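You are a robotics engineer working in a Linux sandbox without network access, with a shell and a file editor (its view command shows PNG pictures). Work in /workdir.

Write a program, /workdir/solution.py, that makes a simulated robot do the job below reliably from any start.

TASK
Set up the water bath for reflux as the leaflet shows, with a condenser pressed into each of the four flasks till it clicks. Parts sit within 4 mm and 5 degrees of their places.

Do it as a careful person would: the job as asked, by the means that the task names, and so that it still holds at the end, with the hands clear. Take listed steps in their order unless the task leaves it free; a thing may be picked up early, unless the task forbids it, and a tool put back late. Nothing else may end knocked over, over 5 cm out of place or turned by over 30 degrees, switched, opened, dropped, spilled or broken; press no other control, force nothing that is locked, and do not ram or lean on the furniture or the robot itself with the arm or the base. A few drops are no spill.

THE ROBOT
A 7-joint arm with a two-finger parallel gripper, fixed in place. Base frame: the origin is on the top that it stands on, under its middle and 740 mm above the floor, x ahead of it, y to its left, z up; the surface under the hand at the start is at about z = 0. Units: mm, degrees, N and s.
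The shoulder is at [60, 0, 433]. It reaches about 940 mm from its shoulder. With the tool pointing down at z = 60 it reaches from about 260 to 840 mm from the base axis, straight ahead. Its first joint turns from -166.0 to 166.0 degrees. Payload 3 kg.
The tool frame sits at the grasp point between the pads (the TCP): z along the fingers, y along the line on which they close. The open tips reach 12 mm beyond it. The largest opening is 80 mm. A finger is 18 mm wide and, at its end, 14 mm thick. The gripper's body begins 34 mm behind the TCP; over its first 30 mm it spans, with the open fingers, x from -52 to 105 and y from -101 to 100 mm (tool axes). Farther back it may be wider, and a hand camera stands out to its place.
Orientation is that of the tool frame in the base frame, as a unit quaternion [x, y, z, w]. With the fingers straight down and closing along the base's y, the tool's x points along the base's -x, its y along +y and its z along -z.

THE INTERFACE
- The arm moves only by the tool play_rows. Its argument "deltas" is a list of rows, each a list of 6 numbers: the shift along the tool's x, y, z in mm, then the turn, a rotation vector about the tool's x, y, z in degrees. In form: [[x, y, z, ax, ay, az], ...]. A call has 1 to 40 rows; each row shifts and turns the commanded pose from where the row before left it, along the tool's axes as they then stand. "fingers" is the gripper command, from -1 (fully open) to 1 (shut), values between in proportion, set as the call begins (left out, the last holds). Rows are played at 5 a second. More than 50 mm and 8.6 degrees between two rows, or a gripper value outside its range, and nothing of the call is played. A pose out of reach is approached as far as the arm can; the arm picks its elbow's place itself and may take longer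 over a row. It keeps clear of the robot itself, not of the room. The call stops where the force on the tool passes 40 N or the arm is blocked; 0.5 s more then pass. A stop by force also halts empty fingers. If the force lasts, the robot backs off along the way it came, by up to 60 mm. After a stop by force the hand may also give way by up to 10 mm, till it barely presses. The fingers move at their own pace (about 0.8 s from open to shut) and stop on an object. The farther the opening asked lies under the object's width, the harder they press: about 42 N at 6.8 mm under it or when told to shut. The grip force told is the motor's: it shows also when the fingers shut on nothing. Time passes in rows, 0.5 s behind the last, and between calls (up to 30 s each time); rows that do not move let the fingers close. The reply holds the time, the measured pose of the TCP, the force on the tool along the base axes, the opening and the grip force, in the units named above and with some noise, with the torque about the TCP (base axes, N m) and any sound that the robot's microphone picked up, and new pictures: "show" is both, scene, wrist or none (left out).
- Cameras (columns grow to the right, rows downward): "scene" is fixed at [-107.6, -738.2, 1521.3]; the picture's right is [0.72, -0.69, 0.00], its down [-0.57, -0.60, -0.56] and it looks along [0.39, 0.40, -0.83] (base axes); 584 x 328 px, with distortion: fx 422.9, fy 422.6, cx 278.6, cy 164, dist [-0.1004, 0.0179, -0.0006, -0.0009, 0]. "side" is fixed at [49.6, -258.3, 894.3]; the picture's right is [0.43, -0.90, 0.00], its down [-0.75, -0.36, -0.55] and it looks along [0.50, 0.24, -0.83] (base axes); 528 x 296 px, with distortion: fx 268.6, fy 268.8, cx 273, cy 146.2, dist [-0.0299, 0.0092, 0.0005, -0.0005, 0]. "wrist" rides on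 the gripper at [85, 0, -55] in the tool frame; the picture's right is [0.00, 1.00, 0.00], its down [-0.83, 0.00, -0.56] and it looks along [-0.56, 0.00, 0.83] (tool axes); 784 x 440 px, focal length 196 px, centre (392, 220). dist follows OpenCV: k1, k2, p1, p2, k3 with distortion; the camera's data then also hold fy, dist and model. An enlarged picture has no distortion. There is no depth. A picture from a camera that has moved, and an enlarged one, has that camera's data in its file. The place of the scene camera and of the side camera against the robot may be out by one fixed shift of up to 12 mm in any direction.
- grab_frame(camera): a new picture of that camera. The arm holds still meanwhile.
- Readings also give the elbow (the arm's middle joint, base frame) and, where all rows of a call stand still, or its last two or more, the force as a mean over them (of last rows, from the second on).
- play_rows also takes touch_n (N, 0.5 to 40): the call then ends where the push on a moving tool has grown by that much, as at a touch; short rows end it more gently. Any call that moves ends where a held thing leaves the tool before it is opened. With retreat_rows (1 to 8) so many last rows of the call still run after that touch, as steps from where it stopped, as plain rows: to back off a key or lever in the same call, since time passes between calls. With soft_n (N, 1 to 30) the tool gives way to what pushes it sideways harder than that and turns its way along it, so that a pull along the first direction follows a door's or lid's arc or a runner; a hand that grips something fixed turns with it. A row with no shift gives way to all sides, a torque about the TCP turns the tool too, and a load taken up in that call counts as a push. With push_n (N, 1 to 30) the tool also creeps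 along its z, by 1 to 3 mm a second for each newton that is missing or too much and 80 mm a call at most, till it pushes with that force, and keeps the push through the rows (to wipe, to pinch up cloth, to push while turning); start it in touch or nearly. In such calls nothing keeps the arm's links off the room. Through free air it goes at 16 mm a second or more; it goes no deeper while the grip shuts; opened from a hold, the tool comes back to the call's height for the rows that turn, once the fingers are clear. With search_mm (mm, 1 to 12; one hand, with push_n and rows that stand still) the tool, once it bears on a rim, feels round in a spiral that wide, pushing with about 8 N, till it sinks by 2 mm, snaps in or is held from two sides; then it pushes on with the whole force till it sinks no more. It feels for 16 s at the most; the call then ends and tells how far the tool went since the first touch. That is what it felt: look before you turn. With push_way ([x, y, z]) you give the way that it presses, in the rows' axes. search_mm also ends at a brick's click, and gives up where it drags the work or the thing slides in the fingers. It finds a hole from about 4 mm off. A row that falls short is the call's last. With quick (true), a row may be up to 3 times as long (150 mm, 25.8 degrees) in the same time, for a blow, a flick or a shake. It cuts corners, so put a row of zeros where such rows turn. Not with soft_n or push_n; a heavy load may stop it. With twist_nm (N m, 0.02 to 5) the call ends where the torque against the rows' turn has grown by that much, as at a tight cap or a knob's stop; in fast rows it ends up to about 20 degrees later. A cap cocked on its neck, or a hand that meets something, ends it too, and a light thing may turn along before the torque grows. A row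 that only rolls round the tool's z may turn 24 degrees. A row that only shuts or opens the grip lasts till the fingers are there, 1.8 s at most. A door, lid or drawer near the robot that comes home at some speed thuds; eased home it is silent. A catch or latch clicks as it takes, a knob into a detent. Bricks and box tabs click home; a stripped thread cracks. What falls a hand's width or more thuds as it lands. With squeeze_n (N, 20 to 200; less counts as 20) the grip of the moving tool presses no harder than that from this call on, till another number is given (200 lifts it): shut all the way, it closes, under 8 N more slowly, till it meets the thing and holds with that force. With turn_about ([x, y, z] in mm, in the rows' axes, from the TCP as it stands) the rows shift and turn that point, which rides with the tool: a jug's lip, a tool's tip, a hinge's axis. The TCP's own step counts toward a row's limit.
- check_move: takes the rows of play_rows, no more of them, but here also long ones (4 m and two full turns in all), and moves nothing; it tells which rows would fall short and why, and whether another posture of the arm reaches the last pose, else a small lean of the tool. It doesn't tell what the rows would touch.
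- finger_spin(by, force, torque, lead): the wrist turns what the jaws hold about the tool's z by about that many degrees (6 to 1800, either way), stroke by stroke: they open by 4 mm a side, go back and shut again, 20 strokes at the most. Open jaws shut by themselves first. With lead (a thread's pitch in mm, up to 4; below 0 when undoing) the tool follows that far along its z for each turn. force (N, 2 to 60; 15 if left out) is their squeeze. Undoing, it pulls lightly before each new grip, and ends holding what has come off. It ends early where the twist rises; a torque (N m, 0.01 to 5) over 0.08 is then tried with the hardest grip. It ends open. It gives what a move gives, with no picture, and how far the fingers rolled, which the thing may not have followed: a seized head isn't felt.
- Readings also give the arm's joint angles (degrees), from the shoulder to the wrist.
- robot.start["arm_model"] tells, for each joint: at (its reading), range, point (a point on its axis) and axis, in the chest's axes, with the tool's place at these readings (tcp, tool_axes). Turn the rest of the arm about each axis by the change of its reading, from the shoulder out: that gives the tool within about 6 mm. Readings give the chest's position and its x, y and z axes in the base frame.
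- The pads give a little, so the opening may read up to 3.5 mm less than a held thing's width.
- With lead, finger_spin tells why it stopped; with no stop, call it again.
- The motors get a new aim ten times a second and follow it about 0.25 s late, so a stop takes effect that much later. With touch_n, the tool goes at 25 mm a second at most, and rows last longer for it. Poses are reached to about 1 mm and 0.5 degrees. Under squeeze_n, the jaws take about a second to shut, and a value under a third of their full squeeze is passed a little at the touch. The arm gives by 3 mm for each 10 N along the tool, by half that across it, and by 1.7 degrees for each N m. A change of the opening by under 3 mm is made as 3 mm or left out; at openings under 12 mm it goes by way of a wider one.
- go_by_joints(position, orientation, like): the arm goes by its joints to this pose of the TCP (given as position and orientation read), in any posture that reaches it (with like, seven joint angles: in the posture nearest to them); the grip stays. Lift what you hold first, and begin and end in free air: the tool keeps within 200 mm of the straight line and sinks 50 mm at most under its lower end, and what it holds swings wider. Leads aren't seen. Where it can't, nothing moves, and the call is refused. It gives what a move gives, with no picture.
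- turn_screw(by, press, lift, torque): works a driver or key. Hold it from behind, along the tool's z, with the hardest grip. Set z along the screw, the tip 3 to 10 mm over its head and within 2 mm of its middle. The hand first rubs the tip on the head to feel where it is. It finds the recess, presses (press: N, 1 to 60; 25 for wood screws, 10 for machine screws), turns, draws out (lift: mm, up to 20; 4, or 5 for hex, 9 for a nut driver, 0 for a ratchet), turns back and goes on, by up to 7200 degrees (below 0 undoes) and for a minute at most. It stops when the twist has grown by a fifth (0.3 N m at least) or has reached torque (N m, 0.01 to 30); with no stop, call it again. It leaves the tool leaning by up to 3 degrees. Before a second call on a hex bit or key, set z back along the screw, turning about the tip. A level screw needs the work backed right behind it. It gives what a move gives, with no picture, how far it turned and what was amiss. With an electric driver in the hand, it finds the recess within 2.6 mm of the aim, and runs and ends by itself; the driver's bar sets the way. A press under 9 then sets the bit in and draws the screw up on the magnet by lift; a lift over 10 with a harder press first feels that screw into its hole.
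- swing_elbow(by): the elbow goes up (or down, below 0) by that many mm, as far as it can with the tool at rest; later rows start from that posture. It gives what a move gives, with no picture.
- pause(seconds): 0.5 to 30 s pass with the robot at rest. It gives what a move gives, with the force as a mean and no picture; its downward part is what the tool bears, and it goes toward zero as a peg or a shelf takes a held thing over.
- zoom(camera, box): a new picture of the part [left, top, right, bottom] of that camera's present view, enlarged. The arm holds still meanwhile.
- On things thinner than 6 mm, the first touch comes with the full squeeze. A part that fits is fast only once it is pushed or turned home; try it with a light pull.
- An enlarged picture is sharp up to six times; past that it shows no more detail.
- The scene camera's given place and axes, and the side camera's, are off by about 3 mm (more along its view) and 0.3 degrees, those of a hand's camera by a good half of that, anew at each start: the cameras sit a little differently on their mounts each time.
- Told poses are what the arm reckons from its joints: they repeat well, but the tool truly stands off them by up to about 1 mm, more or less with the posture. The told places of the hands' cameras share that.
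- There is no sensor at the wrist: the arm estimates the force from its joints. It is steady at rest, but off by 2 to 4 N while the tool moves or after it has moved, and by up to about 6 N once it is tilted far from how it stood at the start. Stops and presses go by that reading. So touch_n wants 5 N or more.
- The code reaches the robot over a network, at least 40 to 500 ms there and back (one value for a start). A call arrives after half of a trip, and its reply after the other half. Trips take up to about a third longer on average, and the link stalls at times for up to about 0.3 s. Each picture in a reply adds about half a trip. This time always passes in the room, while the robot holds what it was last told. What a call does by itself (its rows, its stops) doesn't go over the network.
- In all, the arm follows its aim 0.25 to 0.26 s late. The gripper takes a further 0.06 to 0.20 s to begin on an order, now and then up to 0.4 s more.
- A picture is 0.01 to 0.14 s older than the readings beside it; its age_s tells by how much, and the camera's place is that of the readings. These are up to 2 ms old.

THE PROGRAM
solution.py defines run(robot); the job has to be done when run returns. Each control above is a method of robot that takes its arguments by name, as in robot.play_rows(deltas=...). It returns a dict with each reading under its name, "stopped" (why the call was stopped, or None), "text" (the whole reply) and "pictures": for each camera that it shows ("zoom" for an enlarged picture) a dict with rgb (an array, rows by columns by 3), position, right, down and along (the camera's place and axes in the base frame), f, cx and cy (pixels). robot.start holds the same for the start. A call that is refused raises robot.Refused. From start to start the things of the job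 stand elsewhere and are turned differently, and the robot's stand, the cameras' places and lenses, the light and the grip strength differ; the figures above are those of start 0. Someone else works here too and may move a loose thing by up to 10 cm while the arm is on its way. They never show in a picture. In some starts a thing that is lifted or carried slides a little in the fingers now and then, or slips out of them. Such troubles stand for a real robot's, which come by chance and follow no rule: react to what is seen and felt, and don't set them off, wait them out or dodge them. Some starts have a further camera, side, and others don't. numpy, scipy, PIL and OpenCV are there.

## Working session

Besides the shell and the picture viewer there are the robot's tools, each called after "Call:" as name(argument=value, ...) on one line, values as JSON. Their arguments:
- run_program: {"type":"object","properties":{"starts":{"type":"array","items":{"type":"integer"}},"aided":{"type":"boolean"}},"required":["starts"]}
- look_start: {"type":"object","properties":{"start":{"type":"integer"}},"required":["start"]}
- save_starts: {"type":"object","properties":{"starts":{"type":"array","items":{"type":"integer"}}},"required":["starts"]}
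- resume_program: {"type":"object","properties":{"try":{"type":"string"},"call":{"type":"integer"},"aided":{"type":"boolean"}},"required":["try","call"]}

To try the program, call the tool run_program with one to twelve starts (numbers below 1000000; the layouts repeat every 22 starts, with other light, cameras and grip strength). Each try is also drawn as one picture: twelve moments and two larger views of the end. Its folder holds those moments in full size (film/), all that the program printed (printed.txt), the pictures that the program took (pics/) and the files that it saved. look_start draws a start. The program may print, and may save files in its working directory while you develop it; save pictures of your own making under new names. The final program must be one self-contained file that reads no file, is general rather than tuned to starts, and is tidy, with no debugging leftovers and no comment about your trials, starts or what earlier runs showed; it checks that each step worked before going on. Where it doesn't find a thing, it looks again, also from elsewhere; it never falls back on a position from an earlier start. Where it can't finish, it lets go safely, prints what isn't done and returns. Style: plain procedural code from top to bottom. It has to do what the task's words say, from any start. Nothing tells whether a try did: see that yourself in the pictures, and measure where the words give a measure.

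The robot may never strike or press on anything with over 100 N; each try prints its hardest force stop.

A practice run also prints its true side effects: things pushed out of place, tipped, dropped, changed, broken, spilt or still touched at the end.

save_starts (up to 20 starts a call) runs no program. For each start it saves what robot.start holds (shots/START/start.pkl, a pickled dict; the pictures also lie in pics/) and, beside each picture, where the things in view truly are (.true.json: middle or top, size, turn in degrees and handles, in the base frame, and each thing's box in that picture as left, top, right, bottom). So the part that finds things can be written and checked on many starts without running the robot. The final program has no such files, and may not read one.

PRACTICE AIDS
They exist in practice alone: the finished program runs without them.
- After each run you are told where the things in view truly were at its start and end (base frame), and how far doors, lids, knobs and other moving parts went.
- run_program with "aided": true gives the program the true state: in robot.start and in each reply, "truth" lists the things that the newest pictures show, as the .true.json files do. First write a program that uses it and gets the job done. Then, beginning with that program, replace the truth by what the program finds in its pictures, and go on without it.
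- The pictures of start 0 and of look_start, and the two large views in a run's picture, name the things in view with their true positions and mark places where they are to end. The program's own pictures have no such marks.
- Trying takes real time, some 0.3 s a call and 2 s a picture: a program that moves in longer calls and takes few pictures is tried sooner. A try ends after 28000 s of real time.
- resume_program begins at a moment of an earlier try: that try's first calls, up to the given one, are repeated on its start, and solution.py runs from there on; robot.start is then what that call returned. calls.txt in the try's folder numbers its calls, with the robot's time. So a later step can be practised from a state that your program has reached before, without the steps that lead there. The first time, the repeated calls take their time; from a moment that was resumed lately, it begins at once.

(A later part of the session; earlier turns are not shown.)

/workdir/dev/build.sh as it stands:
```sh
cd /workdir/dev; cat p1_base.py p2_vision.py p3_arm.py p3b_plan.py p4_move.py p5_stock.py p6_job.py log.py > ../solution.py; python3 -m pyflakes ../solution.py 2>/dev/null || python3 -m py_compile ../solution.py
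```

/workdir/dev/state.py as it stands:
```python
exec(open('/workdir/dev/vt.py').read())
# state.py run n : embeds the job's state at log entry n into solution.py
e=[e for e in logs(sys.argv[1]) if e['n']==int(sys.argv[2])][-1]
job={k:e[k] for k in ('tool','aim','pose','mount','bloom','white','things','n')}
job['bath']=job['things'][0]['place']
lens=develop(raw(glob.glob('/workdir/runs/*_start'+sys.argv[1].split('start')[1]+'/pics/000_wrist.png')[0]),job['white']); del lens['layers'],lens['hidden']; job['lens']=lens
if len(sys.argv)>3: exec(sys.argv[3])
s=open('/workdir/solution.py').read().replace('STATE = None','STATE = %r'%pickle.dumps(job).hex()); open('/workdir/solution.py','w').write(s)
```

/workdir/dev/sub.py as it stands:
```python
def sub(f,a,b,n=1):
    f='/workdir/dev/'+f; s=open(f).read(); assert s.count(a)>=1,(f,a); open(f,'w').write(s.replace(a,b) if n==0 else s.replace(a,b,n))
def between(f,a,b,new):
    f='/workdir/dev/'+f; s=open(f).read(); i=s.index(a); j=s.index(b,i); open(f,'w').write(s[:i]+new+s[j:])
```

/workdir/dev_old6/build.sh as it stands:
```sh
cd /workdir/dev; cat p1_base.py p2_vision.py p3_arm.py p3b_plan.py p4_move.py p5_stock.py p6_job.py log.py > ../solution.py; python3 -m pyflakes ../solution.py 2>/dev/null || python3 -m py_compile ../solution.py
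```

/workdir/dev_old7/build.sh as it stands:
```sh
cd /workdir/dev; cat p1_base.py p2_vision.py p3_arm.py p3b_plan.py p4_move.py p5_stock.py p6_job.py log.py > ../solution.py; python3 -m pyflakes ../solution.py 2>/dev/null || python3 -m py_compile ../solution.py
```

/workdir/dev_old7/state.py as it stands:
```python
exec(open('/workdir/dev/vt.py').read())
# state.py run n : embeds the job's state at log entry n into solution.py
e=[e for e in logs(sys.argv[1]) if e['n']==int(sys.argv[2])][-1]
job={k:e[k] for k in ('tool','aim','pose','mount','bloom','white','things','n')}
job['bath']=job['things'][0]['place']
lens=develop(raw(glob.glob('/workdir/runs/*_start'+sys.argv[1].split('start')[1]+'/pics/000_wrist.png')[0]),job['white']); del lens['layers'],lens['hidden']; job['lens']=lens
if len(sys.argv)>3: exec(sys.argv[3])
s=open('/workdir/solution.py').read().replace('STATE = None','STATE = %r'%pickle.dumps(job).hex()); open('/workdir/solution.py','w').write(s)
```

```bash
cd /workdir; grep -v "fallen.*score=0.[0-4]\|stock\|fallen.*shown=0.[0-6]" runs/053_start38/log.txt | cut -c1-230 | head -90
```

```text
187  325s fallen [922.0, -143.5, 31.1] 176.81 score=0.63 shown=0.95
190  353s fallen [921.3, -141.1, 32.0] -179.19 score=0.5 shown=1.0
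190  353s plan grip=[168.0, 0.0, 153.0, 0.0] want=[18.0, 16.0, -0.0, 103.0, 0.0, 61.0, -150.0]
194  379s hover condenser true[660, 189, 124] tilt0 err[1.3, 1.2, -0.0] lean 0.0 moved[0.8, 0.0, 0.0] score=0.88
197  385s grip condenser true[660, 189, 124] tilt0 err[1.2, 1.2, 0.0] lean 0.1 gap 20.5 F[0.0, 2.0, -1.0] lag[-0.4, 0.1, 0.5]
201  389s hand condenser true[660, 189, 201] tilt0 err[1.4, 0.6, -0.2] lean 0.1 moved[-0.0, -0.4, -0.3] score=0.79
203  393s hand condenser true[508, 81, 323] tilt1 err[1.7, -0.2, -0.8] lean 0.1 moved[0.1, 0.3, -0.3] score=0.83
204  393s push start=[836.0, -300.0, 150.0, 7.0, 30.0] end=[848.0, -81.0, 150.0, 7.0, 30.0]
207  405s rod condenser true[870, -295, 92] tilt30 err[-0.7, -0.6, -1.1] lean 30.3
210  416s rod condenser true[883, -78, 95] tilt30 err[-1.4, 0.8, -1.5] lean 30.2
213  425s hand condenser true[508, 81, 326] tilt1 err[1.8, 0.1, -0.7] lean 0.5 moved[-0.3, 1.4, -0.1] score=0.88
215  432s entry condenser lean 0.2 togoal[-0.2, 0.4, 36.5] gap 20.5 F[-0.0, 2.0, -2.0] lag[-0.1, -0.0, 4.4]
220  438s down condenser true[661, 189, 124] tilt1 err[1.5, 0.9, -0.8] lean 0.2 togoal[1.0, -0.4, -0.8] gap 20.5 F[-1.0, 1.0, -1.0] lag[0.0, 0.0, 0.0] text=TOUCH sway=0.0
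226  447s fallen [964.6, -112.0, 31.3] -179.13 score=0.75 shown=1.0
229  471s fallen [964.0, -111.3, 31.8] -178.69 score=0.72 shown=1.0
229  471s plan grip=[168.0, 0.0, 153.0, 0.0] want=[18.0, 16.0, -0.0, 103.0, 0.0, 61.0, -150.0]
233  498s hover condenser true[660, 189, 124] tilt0 err[1.3, 0.7, -0.0] lean 0.0 moved[0.8, -0.4, 0.0] score=0.85
236  503s grip condenser true[660, 189, 124] tilt0 err[1.3, 1.1, 0.0] lean 0.1 gap 20.5 F[-1.0, 0.0, 2.0] lag[0.4, 0.5, 0.3]
240  507s hand condenser true[660, 190, 201] tilt0 err[1.2, -0.0, -0.2] lean 0.1 moved[0.1, -0.1, -0.3] score=0.78
242  511s hand condenser true[509, 81, 323] tilt0 err[1.3, 0.3, -1.0] lean 0.2 moved[0.0, 0.1, -0.2] score=0.85
243  511s push start=[892.0, -238.0, 150.0, -15.0, 30.0] end=[886.0, -18.0, 150.0, -15.0, 30.0]
246  524s rod condenser true[925, -247, 92] tilt30 err[-0.3, -0.5, -0.0] lean 30.3
249  535s rod condenser true[927, -29, 97] tilt37 err[-7.2, 2.7, -5.1] lean 30.2
253  546s hand condenser true[503, 84, 323] tilt6 err[0.8, 0.3, -1.5] lean 6.5 moved[-7.0, 3.3, -2.3] score=0.89
255  554s entry condenser lean 0.5 togoal[-0.6, 0.0, 35.6] gap 20.0 F[-1.0, 1.0, 0.0] lag[0.4, 0.1, 2.7]
260  561s down condenser true[661, 189, 124] tilt0 err[1.5, 0.9, -0.8] lean 0.3 togoal[1.7, 0.5, -0.8] gap 20.0 F[-1.0, 0.0, -0.0] lag[0.0, 0.0, 0.0] text=TOUCH sway=0.0
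266  570s fallen [946.8, 69.5, 32.0] -173.79 score=0.95 shown=1.0
269  593s fallen [947.6, 70.1, 32.0] -174.65 score=0.88 shown=1.0
269  593s plan grip=[168.0, 0.0, 153.0, 0.0] want=[18.0, 16.0, -0.0, 103.0, 0.0, 61.0, -150.0]
273  621s hover condenser true[659, 189, 124] tilt0 err[1.7, 0.7, -0.0] lean 0.0 moved[0.2, -0.5, 0.0] score=0.81
276  626s grip condenser true[659, 189, 124] tilt0 err[1.9, 1.0, -0.0] lean 0.2 gap 20.2 F[1.0, 1.0, 0.0] lag[0.3, 0.3, 0.2]
280  630s hand condenser true[660, 189, 202] tilt0 err[1.0, 0.5, -0.6] lean 0.1 moved[0.1, -0.1, -0.2] score=0.76
282  634s hand condenser true[509, 81, 323] tilt0 err[1.5, -0.2, -0.6] lean 0.1 moved[0.4, -0.0, -0.3] score=0.84
283  634s push start=[930.0, -32.0, 150.0, 25.0, 30.0] end=[812.0, -69.0, 150.0, 25.0, 30.0]
286  646s rod condenser true[963, -17, 93] tilt30 err[-0.4, -1.1, -1.7] lean 30.1
288  652s rod condenser true[844, -52, 94] tilt32 err[-2.0, -1.1, -2.5] lean 30.1
291  662s hand condenser true[505, 82, 325] tilt2 err[1.9, 0.4, -0.3] lean 2.7 moved[-1.4, 1.1, -0.0] score=0.85
293  668s entry condenser lean 0.2 togoal[-0.9, 0.3, 36.9] gap 20.2 F[-1.0, 1.0, -2.0] lag[-1.6, 1.1, 2.9]
298  674s down condenser true[659, 189, 124] tilt0 err[2.2, 1.0, -0.6] lean 0.2 togoal[0.2, 0.5, -0.6] gap 20.2 F[-0.0, 1.0, 0.0] lag[0.0, 0.0, 0.0] text=TOUCH sway=0.0
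304  683s fallen [795.1, -17.5, 32.0] -123.27 score=0.85 shown=1.0
307  702s fallen [796.5, -15.6, 32.0] -124.76 score=0.89 shown=1.0
307  702s plan grip=[-35.0, 21.0, 87.0, 0.0] want=[4.0, 42.0, -10.0, 67.0, -5.0, 53.0, 35.0]
309  738s plan grip=[-35.0, 21.0, 87.0, 0.0] want=[4.0, 42.0, -10.0, 67.0, -5.0, 53.0, 35.0]
313  743s hover neck true[841, -46, 24] tilt100 err[0.2, 1.4, -0.6] yawerr 0.6 lean 81.0 moved[0.0, 2.0, 0.0] score=0.65
316  749s grip neck true[841, -46, 24] tilt100 err[0.0, 1.2, -0.7] yawerr 0.8 lean 81.0 gap 28.3 F[-2.0, -0.0, -1.0] lag[0.1, 0.0, -0.2]
323  765s entry neck lean 80.9 togoal[-0.3, -0.1, 16.1] gap 28.3 F[-0.0, 0.0, -0.0] lag[-0.5, 0.1, -0.3]
327  769s down neck true[792, 35, 23] tilt100 err[0.1, 0.3, 0.5] yawerr 1.2 lean 80.7 togoal[0.4, 0.5, 0.4] gap 28.3 F[0.0, -0.0, 3.0] lag[0.0, 0.0, 0.0] text=TOUCH sway=0.0
333  779s fallen [836.0, 67.7, 32.0] 121.66 score=0.65 shown=1.0
336  804s fallen [835.0, 68.2, 32.0] 122.21 score=0.81 shown=1.0
336  804s plan grip=[32.0, 0.0, 87.0, 0.0] want=[2.0, 29.0, 0.0, 82.0, 0.0, 69.0, -30.0]
340  841s hover neck true[854, 60, 24] tilt100 err[-67.7, -21.4, -0.6] yawerr -3.0 lean 81.0 moved[-2.7, -0.7, 0.0] score=0.09
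340  841s TROUBLE text=it is not where it was
371  904s fallen [901.8, 85.7, 32.0] 118.16 score=0.88 shown=1.0
374  924s fallen [902.0, 85.6, 32.0] 118.02 score=0.86 shown=1.0
374  924s plan grip=[208.0, -28.0, 95.0, 0.0] want=[-29.0, 33.0, 37.0, 93.0, -10.0, 35.0, -202.0]
378  956s hover neck true[854, 60, 24] tilt100 err[0.9, 0.4, -0.6] yawerr -7.0 lean 81.0 moved[0.9, 0.3, 0.0] score=0.85
381  962s grip neck true[854, 60, 24] tilt100 err[0.9, 0.4, -0.5] yawerr -7.1 lean 81.0 gap 27.7 F[-2.0, 2.0, -2.0] lag[-0.6, 0.2, 0.0]
388  977s entry neck lean 0.1 togoal[1.0, -0.1, 16.0] gap 27.7 F[2.0, 1.0, 2.0] lag[0.2, 0.6, -0.5]
392  981s down neck true[252, 198, 55] tilt1 err[-0.0, -0.0, -0.2] yawerr 33.9 lean 0.2 togoal[0.1, 0.1, -0.2] gap 27.7 F[2.0, 1.0, 3.0] lag[0.0, 0.0, 0.0] text=TOUCH sway=0.0
398  991s plan grip=[46.0, -14.0, 89.0, 0.0] want=[46.0, -39.0, 0.0, 158.0, 0.0, 74.0, 0.0]
402 1001s hover flask true[252, 198, 55] tilt0 err[-0.0, 0.0, 0.0] lean 0.0 moved[-0.8, -0.8, 0.0] score=0.85
405 1006s grip flask true[252, 198, 55] tilt0 err[0.0, 0.1, -0.0] lean 0.2 gap 28.1 F[0.0, -0.0, 1.0] lag[-0.1, 0.2, -0.0]
409 1010s hand flask true[252, 198, 206] tilt0 err[-0.1, -0.1, -0.5] lean 0.1 moved[0.0, -0.2, -0.0] score=0.83
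412 1016s hand flask true[466, 36, 188] tilt0 err[-0.3, 0.3, -0.1] lean 0.2 moved[-0.3, -0.2, -0.0] score=0.81
413 1016s sight rack true[509, 79, 62] tilt0 err[-0.1, 0.4, 0.0] yawerr -0.6 lean 0.0 moved[-0.0, -0.4, 0.0] score=0.82 shown=0.34
414 1019s entry flask lean 0.0 togoal[-0.2, -0.4, 17.6] gap 27.9 F[1.0, -1.0, -0.0] lag[-0.1, 0.1, -1.0]
418 1023s down flask true[466, 37, 85] tilt0 err[-0.2, -0.5, -0.2] lean 0.0 togoal[0.5, 0.3, -0.2] gap 27.9 F[-1.0, 0.0, 1.0] lag[0.0, 0.0, 0.0] text=TOUCH sway=0.0
421 1026s after flask true[466, 37, 85] tilt0 err[-0.1, -0.5, -0.0] lean 0.0 moved[0.1, 0.0, 0.0] togoal[-0.3, -0.0, 0.0] score=0.83
```

```bash
cd /workdir; export OMP_NUM_THREADS=1; mkdir -p dev_old9; cp dev/*.py dev_old9/; sh dev/build.sh; echo "STEPS = STEPS[:2]" >> solution.py; python3 dev/state.py 051_start36 155; sed -n 153,157p runs/051_start36/calls.txt
```

```text
153 287.0 s go_by_joints
154 288.1 s pause
155 288.2 s zoom
156 301.3 s go_by_joints
157 301.4 s check_move
```

Call:
resume_program(try="051_start36", call=155, aided=true)

```text
start 36: the program ran to its end; ended at 409 s after 67 calls; force stops 0; side effects: none; picture: runs/054_start36/film.png
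truly, at the start (base frame, mm): flask rack middle [287.0, 86.0, 36.0], turned -14.0 degrees; bath cover middle [215.0, -160.0, 18.0], turned 2.0 degrees; reflux flask middle [676.0, -77.0, 55.0], turned -158.0 degrees; cover ring middle [407.0, -165.0, 12.0], turned -169.0 degrees; reflux flask middle [778.0, -98.0, 55.0], turned 173.0 degrees; cover ring middle [534.0, -186.0, 12.0], turned 176.0 degrees; reflux flask middle [916.0, -103.0, 55.0], turned 163.0 degrees; cover ring middle [654.0, -213.0, 12.0], turned 180.0 degrees; reflux flask middle [919.0, -210.0, 55.0], turned -173.0 degrees; cover ring middle [796.0, -208.0, 12.0], turned -161.0 degrees; bath thermometer middle [927.0, 66.0, 101.0], turned -171.0 degrees; air condenser middle [725.0, 34.0, 124.0], turned -171.0 degrees; air condenser middle [774.0, 42.0, 124.0], turned -171.0 degrees; air condenser middle [823.0, 49.0, 124.0], turned -171.0 degrees; air condenser middle [873.0, 57.0, 124.0], turned -171.0 degrees; leaflet middle [492.0, 324.0, 133.0], turned -1.0 degrees
truly, at the end (base frame, mm): flask rack middle [512.0, -19.0, 62.0], turned 0.0 degrees; bath cover middle [215.0, -160.0, 18.0], turned 2.0 degrees; reflux flask middle [556.0, -62.0, 85.0], turned -127.0 degrees; cover ring middle [407.0, -165.0, 12.0], turned -169.0 degrees; reflux flask middle [554.0, 26.0, 85.0], turned 169.0 degrees; cover ring middle [534.0, -186.0, 12.0], turned 176.0 degrees; reflux flask middle [467.0, -61.0, 85.0], turned -116.0 degrees; cover ring middle [654.0, -213.0, 12.0], turned 180.0 degrees; reflux flask middle [468.0, 24.0, 85.0], turned 105.0 degrees; cover ring middle [796.0, -208.0, 12.0], turned -161.0 degrees; bath thermometer middle [927.0, 66.0, 101.0], turned -171.0 degrees;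 air condenser middle [725.0, 34.0, 124.0], turned -171.0 degrees; air condenser middle [774.0, 42.0, 124.0], turned 140.0 degrees; air condenser middle [823.0, 50.0, 124.0], turned -171.0 degrees; air condenser middle [873.0, 57.0, 124.0], turned -171.0 degrees; leaflet middle [492.0, 324.0, 133.0], turned -1.0 degrees
158  291s TROUBLE text=it is out of reach
```

```bash
cd /workdir && python3 dev/final.py && wc solution.py && cp solution.py dev/final_v5.py && sed -n 1,60p solution.py
```

```text
undefined: set()
1950 lines
 1950 12501 94244 solution.py
"""Sets up the water bath for reflux in the leaflet's order: rack, four flasks, cover,
four rings and the thermometer, four condensers.

Each part is found in the wrist camera's pictures by its outline, taken on a way planned round
the other things, measured in the hand, lowered till it touches and checked once it is let go.
A flask that has fallen over is stood up again, if need be after pushing it into the open.

Units are mm, degrees and N. Frames are 4 x 4 matrices. The frame of a part lies under its
middle. A pose of the hand is (x, y, z, yaw, tilt), and its jaws always close level.
"""
import cv2
import numpy as np
from scipy.spatial.transform import Rotation

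# ---------------------------------------------------------------- the parts

FLOOR, RIM, MOUTH = 26.0, 104.0, 140.0       # heights of the bath's floor and rim, and of a flask's lip in it
BATH_OUT = (111.3, 103.4)                    # half sizes of the rim
BATH_IN = (98.2, 90.2)
SEATS = [(44.0, 44.0), (-44.0, 44.0), (44.0, -44.0), (-44.0, -44.0)]
PORT = (0.0, 76.0)                           # the thermometer's hole in the cover
# What the holder holds: the kind, its place along the holder and the height of its foot.
SLOTS = [("condenser", x, 36.0) for x in (-105.0, -55.0, -5.0, 45.0)] + [("thermometer", 100.0, 10.0)]

# Solids: (x, y, half length or radius, half width or None for a cylinder, foot, top).
SOLIDS = {
    "bath": [(104.5, 0, 6.5, 103, 0, RIM), (-104.5, 0, 6.5, 103, 0, RIM),
             (0, 96.5, 111, 6.5, 0, RIM), (0, -96.5, 111, 6.5, 0, RIM)],
    "leaflet": [(0, 335 + 8 * k, 330, 100 - 8 * k, 0, 33 * k + 33) for k in range(8)],
    "rack": [(0, 0, 96, 88, 0, 12), (0, 0, 8, None, 12, 72)],
    "cover": [(0, 0, 107, 99, 0, 9), (0, 0, 10, None, 9, 36)],
    "flask": [(0, 0, 32, None, 0, 28), (0, 0, 27, None, 28, 50), (0, 0, 21, None, 50, 70),
              (0, 0, 15.5, None, 70, 110)],
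    "ring": [(0, 0, 39, None, 0, 8), (0, 0, 22, None, 8, 23)],
    "holder": [(0, 0, 130, 40, 0, 62)],
    "condenser": [(0, 0, 11, None, 0, 26), (0, 0, 15, None, 26, 38), (0, 0, 12, None, 38, 142),
                  (0, 0, 10, None, 142, 176)],
    "thermometer": [(0, 0, 9, None, 52, 72), (0, 0, 4.5, None, 0, 181)],
}
TOPPLE = 99.0                                # a flask on its side has turned this far from upright
PLATES = ("rack", "cover")
FALLEN = ("neck", "belly")                   # a flask on its side goes by the part that it is taken by
SOLIDS.update(dict.fromkeys(FALLEN, SOLIDS["flask"]))

# ---------------------------------------------------------------- frames

UPRIGHT = np.diag([-1.0, 1.0, -1.0])


def turn(axis, degrees):
    """The rotation matrices about x (0), y (1) or z (2) for one angle or an array of them."""
    a = np.radians(np.asarray(degrees, float))
    i, j = (axis + 1) % 3, (axis + 2) % 3
    out = np.zeros(a.shape + (3, 3))
    out[..., axis, axis] = 1
    out[..., i, i] = out[..., j, j] = np.cos(a)
    out[..., j, i] = np.sin(a)
    out[..., i, j] = -np.sin(a)
    return out
```

```bash
cd /workdir && grep -n "A flask that has fallen" -r dev/*.py | head; grep -n "note(\|sys\.\|import " solution.py | head -20; awk 'length>120' solution.py | head
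```

```text
dev/final_v3.py:6:A flask that has fallen over is stood up again, if need be after pushing it into the open.
dev/final_v4.py:6:A flask that has fallen over is stood up again, if need be after pushing it into the open.
dev/final_v5.py:6:A flask that has fallen over is stood up again, if need be after pushing it into the open.
dev/p1_base.py:6:A flask that has fallen over is stood up again, if need be after pushing it into the open.
11:import cv2
12:import numpy as np
13:from scipy.spatial.transform import Rotation
```

```bash
cd /workdir && python3 - <<'E'
import sys; sys.path.insert(0,'dev')
from sub import sub
sub('p1_base.py',"A flask that has fallen over is stood up again, if need be after pushing it into the open.\n","A flask that has fallen over is stood up again, if need be after pushing it into the open;\na rack or cover that has slipped is taken again from where it lies or leans.\n")
E
python3 dev/final.py && cp solution.py dev/final_v5.py && head -12 solution.py && python3 -c "import ast;ast.parse(open('solution.py').read())"
```

```text
undefined: set()
1951 lines
"""Sets up the water bath for reflux in the leaflet's order: rack, four flasks, cover,
four rings and the thermometer, four condensers.

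Each part is found in the wrist camera's pictures by its outline, taken on a way planned round
the other things, measured in the hand, lowered till it touches and checked once it is let go.
A flask that has fallen over is stood up again, if need be after pushing it into the open;
a rack or cover that has slipped is taken again from where it lies or leans.

Units are mm, degrees and N. Frames are 4 x 4 matrices. The frame of a part lies under its
middle. A pose of the hand is (x, y, z, yaw, tilt), and its jaws always close level.
"""
import cv2
```

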